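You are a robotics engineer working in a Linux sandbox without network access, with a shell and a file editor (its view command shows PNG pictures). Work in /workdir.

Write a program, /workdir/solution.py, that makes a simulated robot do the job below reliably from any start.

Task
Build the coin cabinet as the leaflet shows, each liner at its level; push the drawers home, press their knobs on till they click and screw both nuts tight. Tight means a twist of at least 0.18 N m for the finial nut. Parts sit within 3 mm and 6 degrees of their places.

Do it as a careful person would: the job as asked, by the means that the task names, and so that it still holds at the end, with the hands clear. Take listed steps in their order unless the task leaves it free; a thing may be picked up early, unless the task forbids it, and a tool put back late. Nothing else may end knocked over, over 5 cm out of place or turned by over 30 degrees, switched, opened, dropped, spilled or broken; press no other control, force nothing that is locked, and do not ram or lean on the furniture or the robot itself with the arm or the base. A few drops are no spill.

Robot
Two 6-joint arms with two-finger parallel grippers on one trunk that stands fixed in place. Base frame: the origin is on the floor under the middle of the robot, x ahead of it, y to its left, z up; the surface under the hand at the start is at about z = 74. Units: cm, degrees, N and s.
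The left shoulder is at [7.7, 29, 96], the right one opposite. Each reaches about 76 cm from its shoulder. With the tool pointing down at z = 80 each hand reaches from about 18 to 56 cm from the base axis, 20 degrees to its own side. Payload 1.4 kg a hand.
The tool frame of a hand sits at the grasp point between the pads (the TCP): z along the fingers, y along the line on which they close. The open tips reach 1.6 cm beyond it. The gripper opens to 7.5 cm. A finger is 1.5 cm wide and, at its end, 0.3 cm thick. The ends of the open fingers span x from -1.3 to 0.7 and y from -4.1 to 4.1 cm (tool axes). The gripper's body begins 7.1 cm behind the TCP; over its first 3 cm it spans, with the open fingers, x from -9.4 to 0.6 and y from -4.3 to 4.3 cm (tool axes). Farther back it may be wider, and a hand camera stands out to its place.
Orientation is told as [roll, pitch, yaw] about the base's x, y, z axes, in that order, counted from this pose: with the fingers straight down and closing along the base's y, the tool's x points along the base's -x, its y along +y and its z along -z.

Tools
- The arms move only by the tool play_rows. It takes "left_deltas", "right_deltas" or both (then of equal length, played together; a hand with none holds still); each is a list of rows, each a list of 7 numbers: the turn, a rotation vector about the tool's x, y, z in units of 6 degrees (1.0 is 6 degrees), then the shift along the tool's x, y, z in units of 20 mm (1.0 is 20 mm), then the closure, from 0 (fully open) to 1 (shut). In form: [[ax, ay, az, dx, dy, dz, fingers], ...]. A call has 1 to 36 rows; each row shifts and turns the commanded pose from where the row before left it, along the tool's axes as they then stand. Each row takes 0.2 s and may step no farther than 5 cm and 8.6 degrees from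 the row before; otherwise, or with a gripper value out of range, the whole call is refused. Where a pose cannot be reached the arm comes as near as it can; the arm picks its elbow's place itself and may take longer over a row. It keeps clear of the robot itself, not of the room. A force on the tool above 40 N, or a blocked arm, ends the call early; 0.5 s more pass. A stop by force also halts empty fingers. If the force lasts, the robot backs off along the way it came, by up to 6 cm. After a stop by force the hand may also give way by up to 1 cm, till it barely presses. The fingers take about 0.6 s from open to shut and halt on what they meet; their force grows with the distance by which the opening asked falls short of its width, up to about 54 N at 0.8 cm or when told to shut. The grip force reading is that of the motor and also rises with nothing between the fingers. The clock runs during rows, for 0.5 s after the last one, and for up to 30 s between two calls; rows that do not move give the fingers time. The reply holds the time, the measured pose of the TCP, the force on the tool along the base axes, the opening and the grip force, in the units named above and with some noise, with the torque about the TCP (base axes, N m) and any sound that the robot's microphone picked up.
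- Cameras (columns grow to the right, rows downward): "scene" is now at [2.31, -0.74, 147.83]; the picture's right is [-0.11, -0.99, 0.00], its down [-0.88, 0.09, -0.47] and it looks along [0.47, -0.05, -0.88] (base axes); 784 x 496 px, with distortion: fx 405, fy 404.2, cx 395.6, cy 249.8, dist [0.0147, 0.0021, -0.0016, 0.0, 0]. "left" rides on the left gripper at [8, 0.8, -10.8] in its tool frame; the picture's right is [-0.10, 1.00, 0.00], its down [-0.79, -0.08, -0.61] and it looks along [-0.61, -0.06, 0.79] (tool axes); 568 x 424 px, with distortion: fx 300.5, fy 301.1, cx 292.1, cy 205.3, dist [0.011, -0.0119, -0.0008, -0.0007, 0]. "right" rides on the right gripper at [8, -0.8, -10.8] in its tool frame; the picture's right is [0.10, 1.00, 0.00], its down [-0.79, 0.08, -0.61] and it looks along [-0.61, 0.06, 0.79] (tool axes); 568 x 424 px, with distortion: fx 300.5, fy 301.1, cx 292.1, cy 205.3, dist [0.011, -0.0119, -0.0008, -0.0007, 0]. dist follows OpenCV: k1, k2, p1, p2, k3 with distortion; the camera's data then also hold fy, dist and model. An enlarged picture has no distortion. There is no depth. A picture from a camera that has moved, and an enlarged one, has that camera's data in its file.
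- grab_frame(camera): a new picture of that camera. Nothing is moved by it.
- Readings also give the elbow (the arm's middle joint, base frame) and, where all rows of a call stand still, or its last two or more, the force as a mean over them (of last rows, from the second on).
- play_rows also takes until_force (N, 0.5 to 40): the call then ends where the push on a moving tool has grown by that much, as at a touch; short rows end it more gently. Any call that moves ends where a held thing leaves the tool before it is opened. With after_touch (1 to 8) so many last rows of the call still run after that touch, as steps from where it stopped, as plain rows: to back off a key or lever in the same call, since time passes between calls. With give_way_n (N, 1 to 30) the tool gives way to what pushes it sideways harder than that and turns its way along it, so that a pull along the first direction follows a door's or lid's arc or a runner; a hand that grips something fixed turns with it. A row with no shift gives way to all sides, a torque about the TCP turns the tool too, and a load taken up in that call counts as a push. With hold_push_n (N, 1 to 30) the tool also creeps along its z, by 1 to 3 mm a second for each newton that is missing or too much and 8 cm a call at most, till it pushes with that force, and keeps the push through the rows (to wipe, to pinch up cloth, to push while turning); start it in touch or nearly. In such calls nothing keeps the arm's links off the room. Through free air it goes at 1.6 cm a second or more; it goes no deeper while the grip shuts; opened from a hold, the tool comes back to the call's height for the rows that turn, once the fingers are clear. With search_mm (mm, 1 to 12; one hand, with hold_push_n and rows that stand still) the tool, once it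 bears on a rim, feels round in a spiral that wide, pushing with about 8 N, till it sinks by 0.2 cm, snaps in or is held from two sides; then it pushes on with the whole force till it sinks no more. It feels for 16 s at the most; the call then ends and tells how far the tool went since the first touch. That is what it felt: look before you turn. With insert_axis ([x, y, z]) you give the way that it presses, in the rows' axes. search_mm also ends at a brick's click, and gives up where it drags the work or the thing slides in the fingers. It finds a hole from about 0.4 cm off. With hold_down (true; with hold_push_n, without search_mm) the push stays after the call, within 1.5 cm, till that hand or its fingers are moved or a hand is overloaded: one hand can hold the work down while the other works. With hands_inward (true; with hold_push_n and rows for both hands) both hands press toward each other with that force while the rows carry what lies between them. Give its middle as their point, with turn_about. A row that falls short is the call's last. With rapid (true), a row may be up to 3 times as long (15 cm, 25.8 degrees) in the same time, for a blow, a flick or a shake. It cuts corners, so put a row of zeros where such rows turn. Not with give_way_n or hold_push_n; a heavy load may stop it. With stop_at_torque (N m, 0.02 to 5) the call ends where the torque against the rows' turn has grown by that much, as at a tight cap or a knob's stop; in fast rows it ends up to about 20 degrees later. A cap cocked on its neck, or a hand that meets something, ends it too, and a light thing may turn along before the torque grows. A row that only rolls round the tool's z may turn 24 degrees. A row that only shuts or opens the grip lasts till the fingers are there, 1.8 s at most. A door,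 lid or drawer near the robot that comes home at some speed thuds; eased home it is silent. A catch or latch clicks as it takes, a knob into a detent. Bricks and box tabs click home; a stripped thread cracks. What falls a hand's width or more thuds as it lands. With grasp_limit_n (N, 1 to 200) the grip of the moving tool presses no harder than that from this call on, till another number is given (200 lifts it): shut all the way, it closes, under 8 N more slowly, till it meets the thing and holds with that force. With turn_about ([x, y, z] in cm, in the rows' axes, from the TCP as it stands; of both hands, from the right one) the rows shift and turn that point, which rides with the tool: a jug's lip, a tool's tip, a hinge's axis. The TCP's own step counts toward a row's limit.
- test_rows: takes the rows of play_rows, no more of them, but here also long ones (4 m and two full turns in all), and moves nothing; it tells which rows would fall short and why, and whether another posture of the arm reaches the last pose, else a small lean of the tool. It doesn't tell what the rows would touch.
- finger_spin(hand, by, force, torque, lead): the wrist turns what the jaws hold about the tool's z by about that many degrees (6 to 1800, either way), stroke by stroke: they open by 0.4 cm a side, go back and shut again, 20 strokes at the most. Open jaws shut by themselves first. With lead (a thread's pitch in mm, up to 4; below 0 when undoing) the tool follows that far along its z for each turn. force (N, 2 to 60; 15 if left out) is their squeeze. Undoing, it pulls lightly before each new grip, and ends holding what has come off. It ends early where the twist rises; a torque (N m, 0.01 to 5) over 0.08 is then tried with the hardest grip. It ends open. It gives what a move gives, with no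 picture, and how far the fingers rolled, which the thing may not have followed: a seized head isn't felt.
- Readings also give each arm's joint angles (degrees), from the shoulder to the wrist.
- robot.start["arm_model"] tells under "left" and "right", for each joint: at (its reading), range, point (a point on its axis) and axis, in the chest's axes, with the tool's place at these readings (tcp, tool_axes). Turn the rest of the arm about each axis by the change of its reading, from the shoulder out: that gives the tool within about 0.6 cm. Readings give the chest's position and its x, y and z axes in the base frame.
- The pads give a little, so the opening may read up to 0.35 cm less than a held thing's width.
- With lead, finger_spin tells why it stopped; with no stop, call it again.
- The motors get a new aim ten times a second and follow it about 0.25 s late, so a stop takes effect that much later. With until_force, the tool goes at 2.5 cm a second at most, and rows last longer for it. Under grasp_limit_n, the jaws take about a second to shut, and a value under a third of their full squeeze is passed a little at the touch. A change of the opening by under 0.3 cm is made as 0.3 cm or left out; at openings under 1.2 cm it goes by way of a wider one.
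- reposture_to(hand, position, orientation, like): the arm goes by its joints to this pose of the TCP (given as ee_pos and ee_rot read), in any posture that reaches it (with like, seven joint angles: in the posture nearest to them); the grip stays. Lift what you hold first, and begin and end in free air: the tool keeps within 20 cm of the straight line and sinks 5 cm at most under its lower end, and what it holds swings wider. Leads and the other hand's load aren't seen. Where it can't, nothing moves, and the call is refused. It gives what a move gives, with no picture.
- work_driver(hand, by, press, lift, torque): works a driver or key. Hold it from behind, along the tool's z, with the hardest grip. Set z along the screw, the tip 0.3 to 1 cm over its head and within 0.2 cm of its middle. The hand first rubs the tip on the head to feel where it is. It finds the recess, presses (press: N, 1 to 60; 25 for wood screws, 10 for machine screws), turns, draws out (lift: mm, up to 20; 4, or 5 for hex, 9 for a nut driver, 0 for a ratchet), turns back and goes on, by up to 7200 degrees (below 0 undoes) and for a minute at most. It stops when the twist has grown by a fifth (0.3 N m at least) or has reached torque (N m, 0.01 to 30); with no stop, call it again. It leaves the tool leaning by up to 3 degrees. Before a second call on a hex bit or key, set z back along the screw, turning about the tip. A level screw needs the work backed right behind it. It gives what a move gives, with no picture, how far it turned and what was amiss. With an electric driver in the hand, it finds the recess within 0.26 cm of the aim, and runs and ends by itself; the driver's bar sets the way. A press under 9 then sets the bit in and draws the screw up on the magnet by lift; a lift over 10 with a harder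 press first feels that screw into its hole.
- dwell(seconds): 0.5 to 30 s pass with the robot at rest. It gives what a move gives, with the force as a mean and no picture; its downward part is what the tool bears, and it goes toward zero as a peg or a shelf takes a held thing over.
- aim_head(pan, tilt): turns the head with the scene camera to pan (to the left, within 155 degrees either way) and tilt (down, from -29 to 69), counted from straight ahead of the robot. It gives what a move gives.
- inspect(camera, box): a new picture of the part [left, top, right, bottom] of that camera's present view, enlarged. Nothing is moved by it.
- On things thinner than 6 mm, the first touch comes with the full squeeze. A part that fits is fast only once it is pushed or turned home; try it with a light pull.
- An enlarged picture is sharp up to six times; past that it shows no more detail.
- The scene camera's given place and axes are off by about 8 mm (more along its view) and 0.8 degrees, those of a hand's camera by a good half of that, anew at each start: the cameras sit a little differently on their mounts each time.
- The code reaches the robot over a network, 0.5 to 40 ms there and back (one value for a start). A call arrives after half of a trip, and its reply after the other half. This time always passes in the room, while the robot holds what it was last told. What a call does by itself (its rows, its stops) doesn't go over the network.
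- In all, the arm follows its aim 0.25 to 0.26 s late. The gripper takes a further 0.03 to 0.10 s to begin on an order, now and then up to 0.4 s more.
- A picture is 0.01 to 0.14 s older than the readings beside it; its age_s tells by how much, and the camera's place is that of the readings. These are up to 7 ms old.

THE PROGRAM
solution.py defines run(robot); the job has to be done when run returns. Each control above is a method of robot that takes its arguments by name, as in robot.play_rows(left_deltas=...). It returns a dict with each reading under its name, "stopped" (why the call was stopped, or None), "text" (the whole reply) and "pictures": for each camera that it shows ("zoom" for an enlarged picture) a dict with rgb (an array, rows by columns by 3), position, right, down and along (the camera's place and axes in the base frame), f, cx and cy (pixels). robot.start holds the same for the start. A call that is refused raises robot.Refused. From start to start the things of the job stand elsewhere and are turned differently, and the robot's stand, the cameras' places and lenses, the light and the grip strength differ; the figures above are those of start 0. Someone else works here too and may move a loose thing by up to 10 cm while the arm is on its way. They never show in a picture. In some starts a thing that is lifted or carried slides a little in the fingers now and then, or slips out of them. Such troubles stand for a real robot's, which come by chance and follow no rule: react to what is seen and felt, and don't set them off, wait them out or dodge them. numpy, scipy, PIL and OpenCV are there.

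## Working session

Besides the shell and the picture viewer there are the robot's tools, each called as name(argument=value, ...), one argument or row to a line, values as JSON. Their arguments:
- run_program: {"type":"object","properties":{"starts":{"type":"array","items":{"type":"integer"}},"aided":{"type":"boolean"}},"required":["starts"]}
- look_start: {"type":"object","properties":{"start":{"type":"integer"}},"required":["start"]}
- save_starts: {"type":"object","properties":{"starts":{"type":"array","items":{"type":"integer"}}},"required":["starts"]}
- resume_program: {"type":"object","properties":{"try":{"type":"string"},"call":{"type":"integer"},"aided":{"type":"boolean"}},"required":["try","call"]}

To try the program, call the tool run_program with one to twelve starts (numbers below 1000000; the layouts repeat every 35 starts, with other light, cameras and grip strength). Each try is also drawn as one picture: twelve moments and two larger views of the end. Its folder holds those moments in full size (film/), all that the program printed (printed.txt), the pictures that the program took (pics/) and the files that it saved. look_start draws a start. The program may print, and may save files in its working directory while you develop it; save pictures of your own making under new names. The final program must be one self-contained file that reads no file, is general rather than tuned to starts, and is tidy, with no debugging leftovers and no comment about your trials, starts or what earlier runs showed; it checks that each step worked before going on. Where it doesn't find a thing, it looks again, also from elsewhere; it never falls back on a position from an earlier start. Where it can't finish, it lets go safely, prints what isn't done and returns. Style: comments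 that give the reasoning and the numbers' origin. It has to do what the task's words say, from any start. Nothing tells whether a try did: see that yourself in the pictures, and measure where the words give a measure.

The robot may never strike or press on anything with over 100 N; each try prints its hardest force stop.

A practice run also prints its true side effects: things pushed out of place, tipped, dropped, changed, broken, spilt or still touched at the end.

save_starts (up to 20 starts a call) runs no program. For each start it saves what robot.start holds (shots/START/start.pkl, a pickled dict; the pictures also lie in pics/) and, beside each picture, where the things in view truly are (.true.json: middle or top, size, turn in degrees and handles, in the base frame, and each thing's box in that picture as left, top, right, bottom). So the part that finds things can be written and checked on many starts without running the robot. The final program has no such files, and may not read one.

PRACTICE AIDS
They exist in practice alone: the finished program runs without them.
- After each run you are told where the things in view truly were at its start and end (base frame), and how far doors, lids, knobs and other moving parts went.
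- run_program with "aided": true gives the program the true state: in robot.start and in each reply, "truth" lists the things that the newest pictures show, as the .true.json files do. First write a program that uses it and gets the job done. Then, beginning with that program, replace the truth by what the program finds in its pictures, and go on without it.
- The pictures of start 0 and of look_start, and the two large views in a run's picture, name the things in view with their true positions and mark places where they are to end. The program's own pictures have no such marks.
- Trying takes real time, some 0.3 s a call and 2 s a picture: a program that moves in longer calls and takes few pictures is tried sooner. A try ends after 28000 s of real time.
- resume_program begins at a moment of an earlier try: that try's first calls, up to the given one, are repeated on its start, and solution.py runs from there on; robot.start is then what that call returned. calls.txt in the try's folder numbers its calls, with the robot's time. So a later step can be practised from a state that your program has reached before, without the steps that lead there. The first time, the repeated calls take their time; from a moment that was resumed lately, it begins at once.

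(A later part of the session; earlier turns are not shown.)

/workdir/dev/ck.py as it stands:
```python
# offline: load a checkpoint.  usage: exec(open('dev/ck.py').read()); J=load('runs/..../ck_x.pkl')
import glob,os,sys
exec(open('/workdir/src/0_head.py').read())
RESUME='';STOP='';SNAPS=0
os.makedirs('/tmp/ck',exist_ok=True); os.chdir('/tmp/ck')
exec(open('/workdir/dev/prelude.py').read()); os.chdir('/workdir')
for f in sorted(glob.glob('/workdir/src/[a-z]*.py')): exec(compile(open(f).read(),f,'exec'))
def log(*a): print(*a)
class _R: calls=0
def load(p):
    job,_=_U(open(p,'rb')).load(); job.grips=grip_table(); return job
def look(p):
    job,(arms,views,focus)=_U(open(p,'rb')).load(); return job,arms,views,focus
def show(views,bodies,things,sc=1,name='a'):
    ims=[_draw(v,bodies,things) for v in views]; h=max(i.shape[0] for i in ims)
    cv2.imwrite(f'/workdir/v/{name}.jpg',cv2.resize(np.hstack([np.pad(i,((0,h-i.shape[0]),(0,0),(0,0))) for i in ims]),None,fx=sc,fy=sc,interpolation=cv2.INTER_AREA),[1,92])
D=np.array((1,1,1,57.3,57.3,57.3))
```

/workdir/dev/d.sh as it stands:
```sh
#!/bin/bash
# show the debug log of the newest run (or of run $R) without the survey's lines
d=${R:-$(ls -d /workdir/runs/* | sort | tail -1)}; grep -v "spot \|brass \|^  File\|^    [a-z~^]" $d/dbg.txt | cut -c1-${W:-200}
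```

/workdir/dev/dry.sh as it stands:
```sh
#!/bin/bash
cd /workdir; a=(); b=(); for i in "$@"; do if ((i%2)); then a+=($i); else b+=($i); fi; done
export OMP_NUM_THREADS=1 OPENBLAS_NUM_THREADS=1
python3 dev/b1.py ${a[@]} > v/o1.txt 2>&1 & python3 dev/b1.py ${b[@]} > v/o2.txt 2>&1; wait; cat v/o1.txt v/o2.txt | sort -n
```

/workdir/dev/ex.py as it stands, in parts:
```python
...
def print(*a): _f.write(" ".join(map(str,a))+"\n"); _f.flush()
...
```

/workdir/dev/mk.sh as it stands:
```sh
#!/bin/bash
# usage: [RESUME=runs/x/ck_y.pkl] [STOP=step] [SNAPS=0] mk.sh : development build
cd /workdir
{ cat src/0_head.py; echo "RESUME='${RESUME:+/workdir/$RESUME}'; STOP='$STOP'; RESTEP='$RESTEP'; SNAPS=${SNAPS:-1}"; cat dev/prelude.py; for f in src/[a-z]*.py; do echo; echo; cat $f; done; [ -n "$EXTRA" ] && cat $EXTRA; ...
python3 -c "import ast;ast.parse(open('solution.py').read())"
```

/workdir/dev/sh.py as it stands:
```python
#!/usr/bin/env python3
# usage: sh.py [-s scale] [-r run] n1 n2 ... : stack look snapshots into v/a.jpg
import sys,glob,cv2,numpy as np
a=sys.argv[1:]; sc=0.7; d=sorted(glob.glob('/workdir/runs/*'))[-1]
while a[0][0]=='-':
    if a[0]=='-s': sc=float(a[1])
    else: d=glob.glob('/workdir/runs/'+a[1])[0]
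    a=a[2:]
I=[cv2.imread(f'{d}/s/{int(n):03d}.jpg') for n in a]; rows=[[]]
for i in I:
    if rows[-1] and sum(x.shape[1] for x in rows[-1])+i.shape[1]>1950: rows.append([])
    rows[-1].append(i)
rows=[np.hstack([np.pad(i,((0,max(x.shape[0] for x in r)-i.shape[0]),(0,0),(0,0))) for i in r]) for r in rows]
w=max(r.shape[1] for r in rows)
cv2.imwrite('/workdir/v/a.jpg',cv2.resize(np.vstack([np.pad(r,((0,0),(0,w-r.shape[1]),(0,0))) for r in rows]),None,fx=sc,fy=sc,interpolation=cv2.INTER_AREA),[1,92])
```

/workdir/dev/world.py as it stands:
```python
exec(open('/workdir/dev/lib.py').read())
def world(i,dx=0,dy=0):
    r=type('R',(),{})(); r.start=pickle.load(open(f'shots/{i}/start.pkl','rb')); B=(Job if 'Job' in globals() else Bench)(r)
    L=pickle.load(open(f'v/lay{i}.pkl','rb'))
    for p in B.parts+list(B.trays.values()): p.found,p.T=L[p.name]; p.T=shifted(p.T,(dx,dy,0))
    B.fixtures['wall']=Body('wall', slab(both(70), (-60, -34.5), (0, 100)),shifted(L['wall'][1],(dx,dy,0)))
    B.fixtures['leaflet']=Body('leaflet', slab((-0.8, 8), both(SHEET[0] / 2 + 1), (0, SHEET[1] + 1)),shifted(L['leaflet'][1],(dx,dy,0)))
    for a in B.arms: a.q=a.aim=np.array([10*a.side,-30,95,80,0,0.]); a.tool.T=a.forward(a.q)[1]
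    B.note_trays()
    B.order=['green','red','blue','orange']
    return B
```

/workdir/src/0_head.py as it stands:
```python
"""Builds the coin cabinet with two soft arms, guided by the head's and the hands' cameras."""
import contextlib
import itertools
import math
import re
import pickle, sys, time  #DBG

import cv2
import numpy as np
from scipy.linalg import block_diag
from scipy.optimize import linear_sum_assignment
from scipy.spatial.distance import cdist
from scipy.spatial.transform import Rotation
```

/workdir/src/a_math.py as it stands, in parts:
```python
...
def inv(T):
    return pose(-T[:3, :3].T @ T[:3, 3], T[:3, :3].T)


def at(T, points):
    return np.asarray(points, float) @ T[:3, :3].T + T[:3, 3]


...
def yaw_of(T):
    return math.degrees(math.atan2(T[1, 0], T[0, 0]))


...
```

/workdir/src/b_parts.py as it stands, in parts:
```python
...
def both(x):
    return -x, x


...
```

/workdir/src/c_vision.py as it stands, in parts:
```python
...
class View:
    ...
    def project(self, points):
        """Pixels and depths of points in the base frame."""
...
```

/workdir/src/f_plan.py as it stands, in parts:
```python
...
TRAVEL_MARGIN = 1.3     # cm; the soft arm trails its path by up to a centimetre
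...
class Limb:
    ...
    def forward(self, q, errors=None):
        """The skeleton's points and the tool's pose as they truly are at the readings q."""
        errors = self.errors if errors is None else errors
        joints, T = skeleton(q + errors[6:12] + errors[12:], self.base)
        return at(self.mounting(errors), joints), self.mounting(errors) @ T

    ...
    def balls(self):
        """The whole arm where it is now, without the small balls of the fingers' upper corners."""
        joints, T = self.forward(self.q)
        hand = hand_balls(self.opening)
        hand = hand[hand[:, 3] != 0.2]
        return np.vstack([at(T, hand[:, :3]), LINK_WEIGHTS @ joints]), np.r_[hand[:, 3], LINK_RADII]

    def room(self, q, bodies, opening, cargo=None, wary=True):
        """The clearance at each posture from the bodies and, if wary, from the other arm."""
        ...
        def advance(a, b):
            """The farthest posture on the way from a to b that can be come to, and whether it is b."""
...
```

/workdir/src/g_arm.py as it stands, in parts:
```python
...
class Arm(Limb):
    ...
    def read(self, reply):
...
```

```bash
cd /workdir && dev/pa <<'E'
@@ h_
<<<<
for y in (7.5, -7.5)]
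====
for y in both(7.5)]
>>>>
@@ f_
<<<<
            need = np.minimum((end_room + 0.15 * cdist(T[:, :3, 3], end_places)).min(1), TRAVEL_MARGIN) - 0.05
====
            need = np.minimum((end_room + slope * cdist(T[:, :3, 3], end_places)).min(1), margin) - 0.05
>>>>
<<<<
        if advance(*ends)[1]:
====
        slope, margin = 0.2, TRAVEL_MARGIN
        if advance(*ends)[1]:
>>>>
<<<<
        for i in range(500):
====
        for i in range(600):
            if i == 80:
                slope, margin = 0.05, 0.7 * TRAVEL_MARGIN
>>>>
@@ i_
<<<<
        for batch in (ranked[:24], ranked[24:120:4], ranked[120::12][:24]):
====
        for batch in [ranked[:24]] + [ranked[24 + k::max(8, len(ranked) // 24)] for k in range(8)]:
>>>>
<<<<
                if total[i] > -detour - 4:
====
                if total[i] > -detour - 2.5:
>>>>
@@ dev/b1.py
<<<<
    def routes(p,m):
====
    B.drawers.sort(key=lambda d:(round(at(inv(B.between),d.T[:3,3])[0]/8),d.T[1,3]))
    def routes(p,m):
>>>>
E
dev/dry.sh $(seq 0 11)
```

```text
0 [43. -1.] aside r0.6 L:l0.5 R:r0.4 B:l0.7 G:r0.2 D:r0.9 R:r4.6>l0.1 D:l1.0 B:r3.7>l0.1 D:l0.3 O:r3.8>l0.1 D:l0.3 K:NONE K:NONE K:r1.1 K:r1.7 T:r0.1 N:r1.2 N:r0.9 B:r0.4 16s
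1 [49. -1.] L:l0.5 R:r0.5 B:l0.5 G:r5.3>l1.4 D:l0.9 R:r4.2>l0.6 D:l0.6 B:r3.8>l0.3 D:l0.3 O:r4.0>l0.4 D:l0.4 K:r5.9'>r1.9 K:r1.2' K:r1.1 K:r6.5>r1.1 T:r0.2 N:r0.8 N:r0.8 B:r0.4 22s
2 [35. 14.] L:l3.2>l0.2 R:l0.2 B:l0.2' G:l0.2 D:l5.4>r0.9 R:l0.4 D:l1.7 B:l1.3 D:l0.4 O:l0.2 D:l0.3 K:r6.2>r1.9 K:l2.9 K:r2.4 K:r3.0 T:r0.2 N:r1.0 N:l0.9 B:r0.3 19s
3 [43. -2.] L:l0.5 R:r0.4 B:l0.7 G:r0.2 D:l0.9 R:l2.1 D:l0.8 B:r3.7>l0.1 D:l0.3 O:r3.8>l0.1 D:l0.4 K:NONE K:NONE K:r6.4>r1.2 K:r1.0 T:r0.1 N:r0.8 N:r0.8 B:r0.4 17s
4 [43. 14.] aside r0.7 L:l3.3>l0.2 R:l0.2 B:l0.3' G:l2.4 D:l2.3 R:r3.7>l0.2 D:l1.5 B:l2.2 D:l0.4 O:l1.5 D:l0.3 K:r1.2'' K:r1.3''' K:r2.2 K:r2.5 T:r0.2 N:r1.0 N:l1.0 B:r0.4 22s
5 [45. -6.] L:l0.3 R:r0.3 B:l0.5 G:r0.2 D:r0.9 R:r1.3 D:l0.4 B:r4.4>l0.9 D:l0.3 O:r3.7>l0.2 D:l0.3 K:r6.5>r1.8 K:r1.9 K:r1.7 K:r2.0 T:r0.1 N:r1.2 N:r0.8 B:r0.5 16s
6 [43. 10.] L:l1.3 R:l0.3 B:l0.2 G:r1.1 D:l1.0 R:l0.2 D:l2.0 B:l1.4 D:l0.3 O:l0.3 D:l0.3 K:r6.4>r2.3' K:r2.3 K:NONE K:r1.8 T:r0.2 N:r0.9 N:r0.9 B:r0.4 15s
7 [43.  3.] L:l0.9 R:l1.5 B:l0.4 G:r0.3 D:l0.9 R:l0.2 D:l2.0 B:r3.8>l0.2 D:l0.3 O:l0.3 D:l0.4 K:r6.5>r1.9 K:r2.2 K:NONE K:r1.3 T:r0.1 N:r0.8 N:r0.9 B:r0.3 16s
8 [44.  4.] L:l0.9 R:l1.0' B:l0.4 G:r0.3 D:l0.9 R:l0.7' D:l2.4 B:r3.8>l0.2 D:l0.3 O:l0.3 D:l0.4 K:r6.0>r1.5 K:r2.8 K:r1.5 K:r1.3 T:r0.1 N:r0.8 N:r0.9 B:r0.3 14s
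9 [39.  4.] L:l0.9 R:l1.4 B:l0.4 G:r0.3 D:l1.0 R:l0.2 D:l2.6 B:r3.3>l0.1 D:l0.3 O:r3.6>l0.1 D:l0.4 K:r6.3''>r1.9 K:r1.7! K:r2.4 K:r1.3 T:r0.1 N:r0.9 N:r0.9 B:r0.4 29s
10 [44.  9.] aside r0.7 L:l1.3 R:l0.3' B:l0.2 G:r2.0 D:l1.0 R:r3.8>l0.2 D:l2.0 B:l2.0 D:l0.3 O:l0.3 D:l0.3 K:r6.5>r1.8 K:NONE K:r2.3 K:r1.7 T:r0.2 N:r3.6 N:r0.8 B:r0.4 11s
11 [38.  8.] L:l1.1 R:l0.3' B:l0.3 G:l0.4 D:l1.0 R:l0.2 D:l2.2 B:l1.3' D:l0.3 O:r3.5>l0.2 D:l0.3 K:r2.1 K:NONE K:r1.8 K:NONE T:r0.1 N:r1.3 N:r0.8 B:r0.3 14s
```

```bash
cd /workdir && dev/mk.sh
```

```text
(no output)
```

run_program(
  starts=[0,1],
)

```text
start 0: the program ran to its end; ended at 526 s after 470 calls; force stops 0; side effects: none; picture: runs/025_start0/film.png
truly, at the start (base frame, cm): cabinet plinth middle [51.1, -2.7, 82.0], turned -92.0 degrees; cabinet side middle [52.9, 35.8, 80.8], turned 179.0 degrees; cabinet side middle [52.6, 17.8, 80.8], turned 179.0 degrees; cabinet back middle [58.2, 26.8, 80.5], turned -91.0 degrees; coin drawer middle [31.9, 34.6, 75.9], turned -91.0 degrees; dime liner middle [42.1, -19.7, 75.7], turned -90.0 degrees; coin drawer middle [31.7, 19.6, 75.9], turned -91.0 degrees; cent liner middle [28.6, -13.6, 75.7], turned -116.0 degrees; coin drawer middle [44.3, 34.5, 75.9], turned -91.0 degrees; nickel liner middle [42.1, -32.7, 75.7], turned -90.0 degrees; coin drawer middle [44.1, 19.5, 75.9], turned -91.0 degrees; quarter liner middle [31.3, -32.7, 75.7], turned -90.0 degrees; cabinet top middle [54.3, -22.3, 76.8], turned -90.0 degrees; name board middle [58.7, -39.0, 76.8], turned -90.0 degrees; drawer knob middle [30.6, -45.1, 75.7], turned -134.0 degrees; drawer knob middle [34.7, -42.7, 76.1], turned -90.0 degrees
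truly, at the end (base frame, cm): cabinet plinth middle [40.5, -1.3, 82.0], turned -112.0 degrees; cabinet side middle [42.9, 4.5, 81.4], turned -112.0 degrees; cabinet side middle [38.1, -7.1, 81.4], turned 68.0 degrees; cabinet back middle [44.9, -3.1, 81.5], turned -112.0 degrees; coin drawer middle [31.8, 34.6, 75.9], turned -92.0 degrees; dime liner middle [40.0, -1.1, 77.1], turned -112.0 degrees; coin drawer middle [39.9, -1.1, 76.9], turned -112.0 degrees; cent liner middle [31.3, -53.4, 74.9], turned -150.0 degrees; coin drawer middle [44.2, 34.2, 75.9], turned -92.0 degrees; nickel liner middle [42.1, -32.7, 75.7], turned -90.0 degrees; coin drawer middle [43.7, 19.2, 75.9], turned -92.0 degrees; quarter liner middle [31.3, -32.7, 75.7], turned -90.0 degrees; cabinet top middle [54.3, -22.3, 76.8], turned -90.0 degrees; name board middle [58.7, -39.0, 76.8], turned -90.0 degrees; drawer knob middle [30.7, -45.2, 75.7], turned -44.0 degrees; drawer knob middle [34.7, -42.7, 76.1], turned -90.0 degrees
failed at liner 2 ouble(f'the {self.name} arm {stopped}')
<run_path>.Trouble: the right arm stopped in row 3 (right hand): the arm was blocked (forearm on something outside); the commanded pose is now the measured one

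start 1: the program ran to its end; ended at 365 s after 311 calls; force stops 0; side effects: none; picture: runs/025_start1/film.png
truly, at the start (base frame, cm): cabinet plinth middle [58.1, -1.8, 82.0], turned -89.0 degrees; cabinet side middle [58.2, 36.0, 80.8], turned 180.0 degrees; cabinet side middle [58.2, 18.0, 80.8], turned -180.0 degrees; cabinet back middle [63.7, 27.0, 80.5], turned -90.0 degrees; coin drawer middle [37.3, 34.5, 75.9], turned -90.0 degrees; dime liner middle [46.2, -22.1, 75.7], turned 94.0 degrees; coin drawer middle [37.3, 19.5, 75.9], turned -90.0 degrees; cent liner middle [36.3, -19.7, 75.7], turned -90.0 degrees; coin drawer middle [49.7, 34.5, 75.9], turned -90.0 degrees; nickel liner middle [46.6, -34.8, 75.7], turned 93.0 degrees; coin drawer middle [49.7, 19.5, 75.9], turned -90.0 degrees; quarter liner middle [35.0, -34.3, 75.7], turned -107.0 degrees; cabinet top middle [59.3, -22.3, 76.8], turned -90.0 degrees; name board middle [63.7, -39.0, 76.8], turned -90.0 degrees; drawer knob middle [34.5, -42.7, 76.1], turned -90.0 degrees; drawer knob middle [39.7, -42.7, 76.1], turned -90.0 degrees
truly, at the end (base frame, cm): cabinet plinth middle [39.1, -1.9, 82.0], turned -89.0 degrees; cabinet side middle [39.0, 4.4, 81.4], turned -89.0 degrees; cabinet side middle [39.2, -8.1, 81.4], turned 91.0 degrees; cabinet back middle [43.9, -1.9, 81.5], turned -89.0 degrees; coin drawer middle [25.6, 35.5, 75.9], turned -92.0 degrees; dime liner middle [46.2, -22.1, 75.7], turned 94.0 degrees; coin drawer middle [25.1, 20.4, 75.9], turned -92.0 degrees; cent liner middle [36.3, -19.7, 75.7], turned -90.0 degrees; coin drawer middle [38.0, 35.1, 75.9], turned -92.0 degrees; nickel liner middle [46.6, -34.8, 75.7], turned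 93.0 degrees; coin drawer middle [37.5, 20.0, 75.9], turned -92.0 degrees; quarter liner middle [35.0, -34.3, 75.7], turned -107.0 degrees; cabinet top middle [59.3, -22.3, 76.8], turned -90.0 degrees; name board middle [63.7, -39.0, 76.8], turned -90.0 degrees; drawer knob middle [34.5, -42.7, 76.1], turned -90.0 degrees; drawer knob middle [39.7, -42.7, 76.1], turned -90.0 degrees
failed at left tray ^^
  File "solution.py", line 2287, in push
    see()
    ~~~^^
  File "solution.py", line 2271, in see
    raise Trouble(f'the {body.name} is not seen')
<run_path>.Trouble: the left tray is not seen
```

```bash
cd /workdir; R=runs/025_start0 W=150 dev/d.sh | sed -n '/CHECKPOINT liner 1/,$p' | grep -v "^      [a-z]" | cut -c1-140 | awk '/   step/{n++; if(n%3)next} {print}' | head -90;  R=runs/025_start1 W=190 dev/d.sh | tail -12
```

```text
=== CHECKPOINT liner 1 call 342 real 315 t 389.6
TAKE green liner right score -0.2 tcp [0.   0.18 2.6 ] z [ 0.   -0.5  -0.87] x [ 0.    0.87 -0.5 ] to [31.46 19.56 75.37] 178
travel left 1 legs to [ 24.03  33.45 112.63] [ 10. -30.  95.  80.   0.   0.] lag [-1.31  0.12 -0.27  0.33  1.5  -1.56]
travel right 1 legs to [ 42.08 -20.96  80.18] [  6.  30. 110.  35.  32. -85.] lag [-0.13  0.44 -0.02  0.04 -0.33 -0.6 ]
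 look #33 c347 True right [ 0.14 -0.05  0.03 -0.42 -0.16 -0.01] 
 at grip, miss [ 0.05  0.03  0.05 -0.05  0.03 -0.04] opening 2.22
 closed 0.36 [-0.02  0.03 -0.01 -0.14 -0.06 -0.3 ]
PUT green liner right [31.46 19.56 75.37] 0
travel right 4 legs to [31.   19.16 80.65] [ 61.  56.  64.  32.  14. -26.] lag [-0.11  1.14 -0.75 -0.62 -0.32  0.21]
 watch left from [-8.06 27.94  5.82] sine 1.00 [np.float64(0.76), np.float64(0.46)]
travel left 1 legs to [28.69 34.81 81.75] [ 34.  41. 108.  76. -46.  96.] lag [ 0.14  0.15 -0.08  0.36  0.    0.53]
 look #34 c359 True right [ 0.06 -0.27 -0.16 -0.81  0.03  0.16] left [ 0.11  0.04 -0.13  0.39 -0.43 -0.42] 
  line up: miss 0.87 [-0.19 -0.29  0.69 -0.98  0.19  0.59]
 look #35 c366 True right [-0.05 -0.07 -0.1  -0.26  0.1  -0.11] left [ 0.01 -0.06  0.01 -0.01  0.08  0.05] 
  line up: miss 0.26 [-0.04  0.01 -0.21 -0.38  0.16 -0.12]
   step 0.29 -> 1.21 astray 0.05 [ 0.04  0.01  0.    0.1  -0.1  -0.07] lag [-0.2  0.6 -0.2 -0.3  0.1 -0.3] F [-2.8 -6.   0.3]
   step 0.20 -> 0.54 astray 0.08 [ 0.02  0.07  0.    0.02 -0.02 -0.02] lag [-0.3  0.4  0.2 -0.6  0.1 -0.3] F [1.5 2.4 0.8]
   step 0.20 -> 0.02 astray 0.03 [ 0.02  0.03  0.    0.05 -0.03 -0.02] lag [-0.2  0.5  0.  -0.5  0.1 -0.3] F [-0.6 -2.   1.3]
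   step 0.20 -> -0.27 astray 0.08 [-0.03  0.08  0.    0.06 -0.03 -0.02] lag [-0.3  0.7  0.3 -1.   0.2 -0.4] F [-2.  -6.7  6.7]
 look #36 c384 True right [-0.09  0.13  0.17  0.27  0.03 -0.09] left [ 0.06 -0.02 -0.02 -0.02  0.05 -0.01] 
  fed in: off 0.18
 look #37 c390 True right [-0.11 -0.08 -0.18 -0.23  0.24  0.37] left [-0.   -0.    0.03  0.   -0.   -0.03] 
 placed green liner off 0.16 [-0.01  0.07  0.02  0.55  1.16  0.12]
=== CHECKPOINT drawer 1 call 390 real 354 t 439.0
TAKE drawer 1 right score -0.9 tcp [0.4  1.82 2.9 ] z [ 0.    0.5  -0.87] x [ 0.   -0.87 -0.5 ] to [31.29  2.28 76.19] -22
travel left 1 legs to [ 24.12  33.09 112.7 ] [ 10. -30.  95.  80.   0.   0.] lag [ 0.91 -0.05  0.22  0.04 -0.37  0.66]
travel right 1 legs to [26.31 20.06 80.55] [ 66.  51.  72.  26.  11. -21.] lag [-0.21  0.73 -0.7  -0.04 -0.16  0.14]
 look #38 c395 True right [-0.03 -0.03  0.02 -0.09  0.   -0.14] 
 at grip, miss [ 0.    0.02  0.05  0.33  0.05 -0.05] opening 2.59
 closed 0.67 [0.   0.11 0.04 0.43 0.05 0.04]
PUT drawer 1 right [35.47  0.61 76.18] 4.5
travel right 2 legs to [26.13  6.31 79.53] [ 59.  28. 117.   3.   6.  -9.] lag [-0.38  0.81 -0.32 -0.72 -0.17 -0.17]
 watch left from [ 5.16 25.05 15.03] sine 0.92 [np.float64(0.72), np.float64(0.64), np.float64(0.18), np.float64(0.58)]
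travel left 1 legs to [39.12 13.29 87.69] [-16.  41.  77.  75. -39.  62.] lag [-0.48  0.09 -0.38 -0.23 -0.49  0.35]
 look #39 c407 True right [-0.2  -0.08 -0.07 -0.24  0.32  0.15] left [ 0.18  0.01 -0.1   0.14 -0.34  0.02] 
  line up: miss 0.82 [-0.72  0.    0.36 -0.18  0.15  0.63]
 look #40 c412 True right [ 0.06 -0.09 -0.03 -0.23 -0.09 -0.33] left [-0.    0.02  0.01  0.02 -0.04 -0.11] 
  line up: miss 0.12 [ 0.11  0.06 -0.05 -0.06 -0.12 -0.43]
   step 0.27 -> 9.97 astray 0.09 [ 0.    0.07 -0.01  0.19 -0.    0.13] lag [-0.3  0.5 -0.2 -0.1 -0.1 -0.7] F [ 1.4  2.  -0.5]
   step 0.02 -> 9.62 astray 0.14 [ 0.    0.06  0.09 -0.19 -0.    0.14] lag [-0.3  0.3  0.7 -1.  -0.1 -0.4] F [0.  0.8 0.5]
   step 0.26 -> 8.79 astray 0.10 [ 0.   -0.01 -0.06  0.22  0.04 -0.15] lag [-0.2  0.3 -0.3  0.2 -0.2 -0.6] F [-1.2  0.3 -1.8]
   step 1.22 -> 5.05 astray 0.04 [ 0.   -0.02  0.01 -0.05 -0.08 -0.05] lag [-0.2  0.4  0.1 -0.6  0.1 -0.5] F [ 0.2  0.3 -1.2]
   step 0.18 -> 4.45 astray 0.07 [ 0.   -0.03 -0.05 -0.14 -0.07 -0.05] lag [-0.2  0.3  0.1 -0.6  0.2 -0.5] F [-2.  -3.3  0.8]
 look #41 c433 True right [-0.05 -0.02  0.03  0.02 -0.01  0.34] left [ 0.02  0.02 -0.01  0.1   0.02  0.1 ] 
  fed in: off 0.15
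 look #42 c439 True right [-0.06 -0.05 -0.03 -0.26 -0.05  0.07] left [ 0.01  0.01  0.01  0.    0.05 -0.03] 
 placed drawer 1 off 0.17 [ 0.03  0.04 -0.48 -0.04 -0.7   0.17]
=== CHECKPOINT push 1 call 439 real 390 t 486.0
push home 4.469616889225641
GRIP right -0.44227648895143545 [-1.04 -0.    1.38] z [ 0.26  0.   -0.97] x [0.97 0.   0.26]
travel left 1 legs to [ 24.02  33.38 112.51] [ 10. -30.  95.  80.   0.   0.] lag [-0.29  0.08 -0.22  0.05  0.14  0.09]
travel right 2 legs to [29.07  3.46 78.6 ] [ 67.  41. 100.  38. -13. -92.] lag [-0.14  0.34  0.17 -0.25 -0.24 -0.32]
 look #43 c444 True right [ 0.11 -0.02 -0.16  0.05 -0.37 -0.3 ] 
 pushed [ 0.15 -0.02 -0.    0.3  -0.03 -0.09] [-0.4  1.9  2. ]
 look #44 c453 True right [ 0.05 -0.08 -0.1  -0.23 -0.22  0.03] 
push home 0.12971575547764047
GRIP right -0.35879203846735885 [-1.36 -0.    1.06] z [ 0.5   0.   -0.87] x [0.87 0.   0.5 ]
travel right 1 legs to [32.67  1.88 78.33] [ 67.  44. 101.  33. -28. -93.] lag [-0.1   0.48  0.09 -0.45 -0.51  0.27]
 look #45 c457 True right [ 0.04  0.05 -0.05  0.21 -0.06  0.02] 
 pushed [ 0.25 -0.12 -0.07 -0.06 -0.05  0.39] [ 0.   1.3 -0.1]
 look #46 c465 True right [ 0.01  0.03 -0.    0.16 -0.06 -0.07] 
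push home -0.005357276052180282
=== CHECKPOINT liner 2 call 465 real 409 t 515.3
TAKE red liner right score -4.8 tcp [0.   0.18 2.6 ] z [ 0.   -0.5  -0.87] x [ 0.    0.87 -0.5 ] to [30.91 18.62 74.8 ] 180
      REPLY play_rows None {'the right forearm leant on something, up to 27 N': ''}
travel right 2 legs to [ 30.67 -53.33  79.38] [-53.  26. 118.  31.  31. -84.] lag [-1.63  0.82 -0.51 -0.17  0.29  0.29]
 look #47 c469 True right [ 0.18  0.09  0.04 -0.24 -0.02  0.5 ] 
      REPLY play_rows stopped in row 3 (right hand): the arm was blocked (forearm on something outside); the commanded pose is now the measu
Traceback (most recent call last):
<run_path>.Trouble: the right arm stopped in row 3 (right hand): the arm was blocked (forearm on something outside); the commanded pose is n

=== CHECKPOINT left tray call 306 real 294 t 352.1
tray off [-11.83   0.59   0.01   0.23   0.67  -1.24]
GRIP left -0.7299426787182263 [-1.58 -0.08  0.94] z [ 0.5   0.   -0.87] x [ 0. -1.  0.]
travel right 1 legs to [ 25.12 -33.43 112.46] [-10. -30.  95.  80.   0.   0.] lag [ 0.6  -0.02  0.33 -0.01 -0.43  0.33]
travel left 2 legs to [47.89 27.22 77.41] [  4.  32. 126.  -7.  -5. -88.] lag [ 0.03  0.25 -0.2  -0.57  0.45 -0.39]
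 look #28 c311 False left [ 0.14 -0.22  0.07 -0.44 -0.44 -0.38] 
      left tray [ 0.    0.14 -0.   -0.05  0.03 -0.3 ] 0.64/147 0.42/393 | 94 98 92 49 97 76 100
Traceback (most recent call last):
<run_path>.Trouble: the left tray is not seen
```

```bash
cd /workdir && ls runs/025_start0/film | tail -4; R=runs/025_start0 W=200 dev/d.sh | grep -A9 "^CLEAR" | cut -c1-200; python3 dev/sh.py -s 0.8 -r 025_start0 47
```

```text
08_271s.png
09_360s.png
10_447s.png
11_526s.png
CLEAR red liner
TAKE red liner right score -0.7 tcp [0.   0.   2.45] z [ 0.  0. -1.] x [-0.  1.  0.] to [ 31.43 -53.38  74.  ] 120
travel right 1 legs to [ 28.69 -13.56  80.02] [ 40.  23. 121.  36.   1. -26.] lag [-0.09  0.13  0.02  0.06  0.14 -0.53]
 look #5 c31 True right [-0.09 -0.39  0.03 -0.76 -0.14  0.24] 
      red liner [-0.03 -0.09  0.03  0.06  0.09 -0.09] 0.89/311 1.00/297 | 67 100 91 100
 at grip, miss [ 0.05  0.02 -0.07 -0.06  0.32 -0.11] opening 2.22
 closed 0.39 [ 0.06  0.1  -0.05 -0.01  0.19 -0.02]
PUT red liner right [ 31.43 -53.38  74.  ] 0
travel right 2 legs to [ 31.46 -53.14  78.  ] [-36.  34. 109.  37.   1. -68.] lag [-0.06  0.02 -0.01 -0.48 -0.04 -0.25]
 look #6 c41 True right [ 0.36  0.23 -0.08  0.43 -0.11  0.02] 
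```

View /workdir/runs/025_start0/film.png

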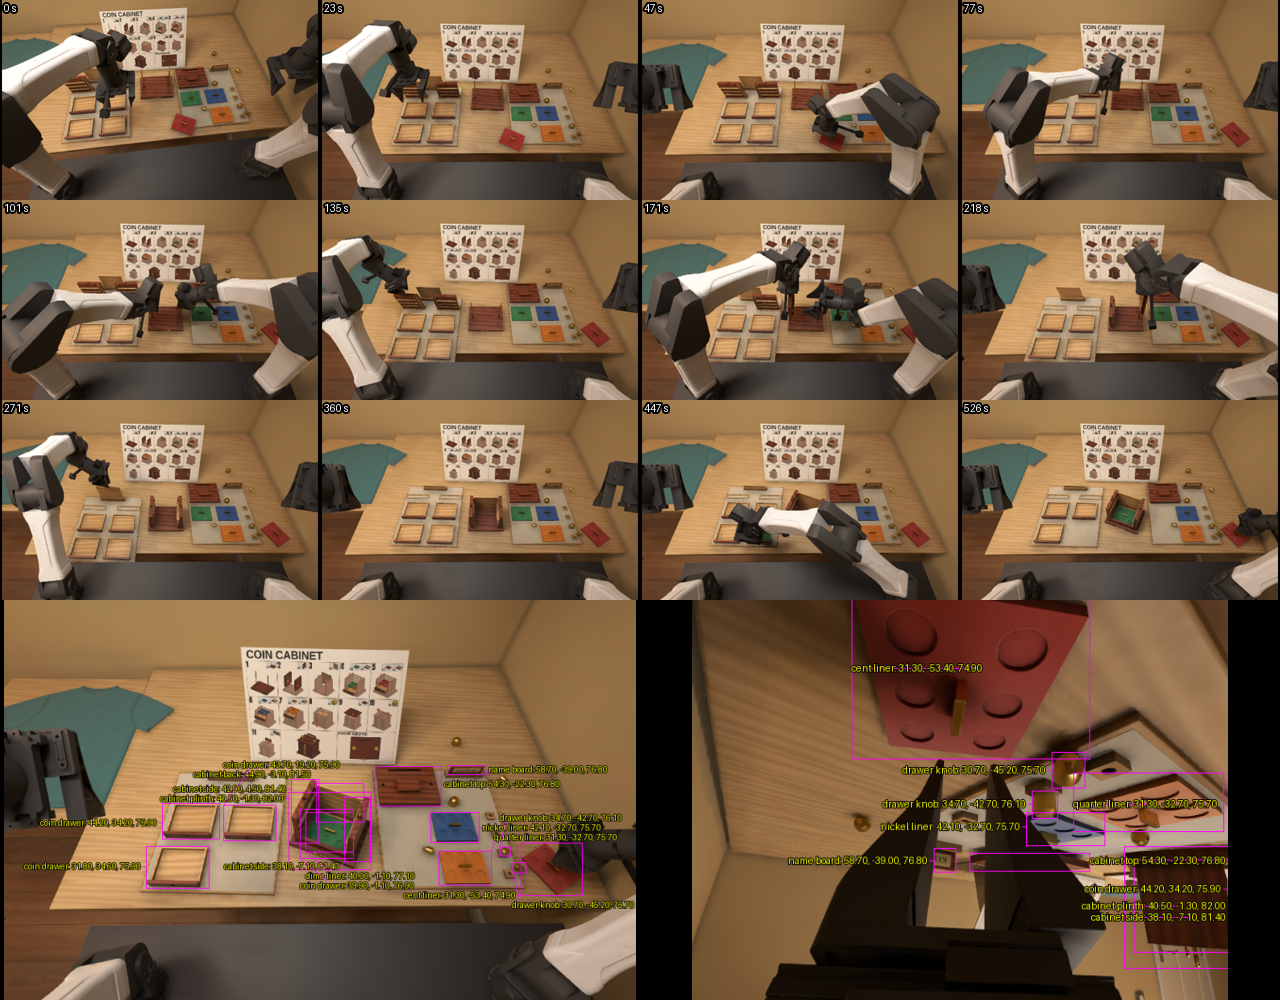

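```bash
cd /workdir && python3 - <<'E'
exec(open('/workdir/dev/ck.py').read())
J,arms,views,focus=look('runs/025_start0/s/047.pkl')
a=J.right; c,r=a.balls(); k=np.argsort(c[:,1]-r)[:4]; print(a.q, np.c_[c[k],r[k]], J.fixtures['wall'].world[:3,3], yaw_of(J.fixtures['wall'].world), a.room(a.q[None],[J.fixtures['wall']],2))
print(a.forward(a.q)[0])
v=J.wide; im=v.rgb[...,::-1].copy()
W=J.fixtures['wall'].world
for y in (-34.5,-32.5):
  for p in v.project(at(W,[(x,y,0) for x in range(-20,60,3)]))[0]: cv2.circle(im,tuple(int(x) for x in p),1,(0,255,0),-1)
cv2.imwrite('v/a.jpg',cv2.resize(im[:400,480:],None,fx=2,fy=2))
E
```

```text
[-51.39  25.18 118.89  31.21  30.22 -83.9 ] [[ 19.35 -61.29  85.43   2.1 ]
 [ 29.75 -59.18  96.32   4.  ]
 [ 18.51 -59.93  85.43   2.1 ]
 [ 20.62 -59.57  86.79   1.9 ]] [ 43.38 -29.45  74.06] 0.5678890328429701 [0.84]
[[  7.47 -31.65  95.99]
 [ 14.42 -40.56 119.85]
 [ 26.56 -55.33 103.4 ]
 [ 26.93 -55.69  96.01]
 [ 29.75 -59.18  96.32]]
```

View /workdir/v/a.jpg

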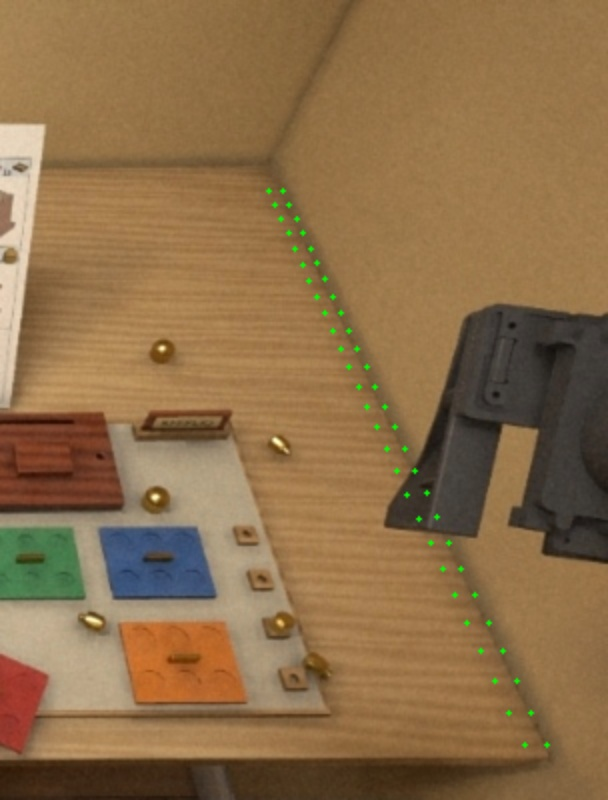

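```bash
cd /workdir; ls; wc -l src/*; cat dev/mk.sh; cat dev/pa | head -60
```

```text
dev
mm.py
mont.py
pics
runs
shots
solution.py
src
start0
v
    13 src/0_head.py
    99 src/a_math.py
   219 src/b_parts.py
   290 src/c_vision.py
    64 src/d_kin.py
   184 src/e_find.py
   183 src/f_plan.py
   195 src/g_arm.py
   307 src/h_bench.py
   196 src/i_grips.py
   453 src/j_hands.py
   179 src/k_job.py
    16 src/y_run.py
  2398 total
#!/bin/bash
# usage: [RESUME=runs/x/ck_y.pkl] [STOP=step] [SNAPS=0] mk.sh : development build
cd /workdir
{ cat src/0_head.py; echo "RESUME='${RESUME:+/workdir/$RESUME}'; STOP='$STOP'; RESTEP='$RESTEP'; SNAPS=${SNAPS:-1}"; cat dev/prelude.py; for f in src/[a-z]*.py; do echo; echo; cat $f; done; [ -n "$EXTRA" ] && cat $EXTRA; } > solution.py
python3 -c "import ast;ast.parse(open('solution.py').read())"
#!/usr/bin/env python3
"""patch from stdin:  @@ file / <<<< / old / ==== / new / >>>> ; in old, '…' stands for any text; an empty old appends"""
import sys,re,glob
t=sys.stdin.read(); open('/tmp/last.patch','w').write(t); f=None
for m in re.finditer(r'^@@ (\S+)$|^<<<<\n(.*?)\n?^====\n(.*?)\n?^>>>>$',t,re.S|re.M):
    if m[1]: f=(glob.glob('/workdir/src/'+m[1]+'*') or ['/workdir/'+m[1]])[0]; continue
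    s=open(f).read(); old,new=m[2],m[3]
    if not old: open(f,'w').write(s+new+'\n'); continue
    head=old.split('…')[0]
    hits=list(re.finditer('.*?'.join(map(re.escape,old.split('…'))),s,re.S))
    if len(hits)!=1 or s.count(head)!=1 and '…' in old: print('FAILED',len(hits),s.count(head),f,old[:90]); continue
    a,b=hits[0].span()
    if not new and s[a-1]=='\n' and s[b]=='\n': b+=1
    open(f,'w').write(s[:a]+new+s[b:])
```

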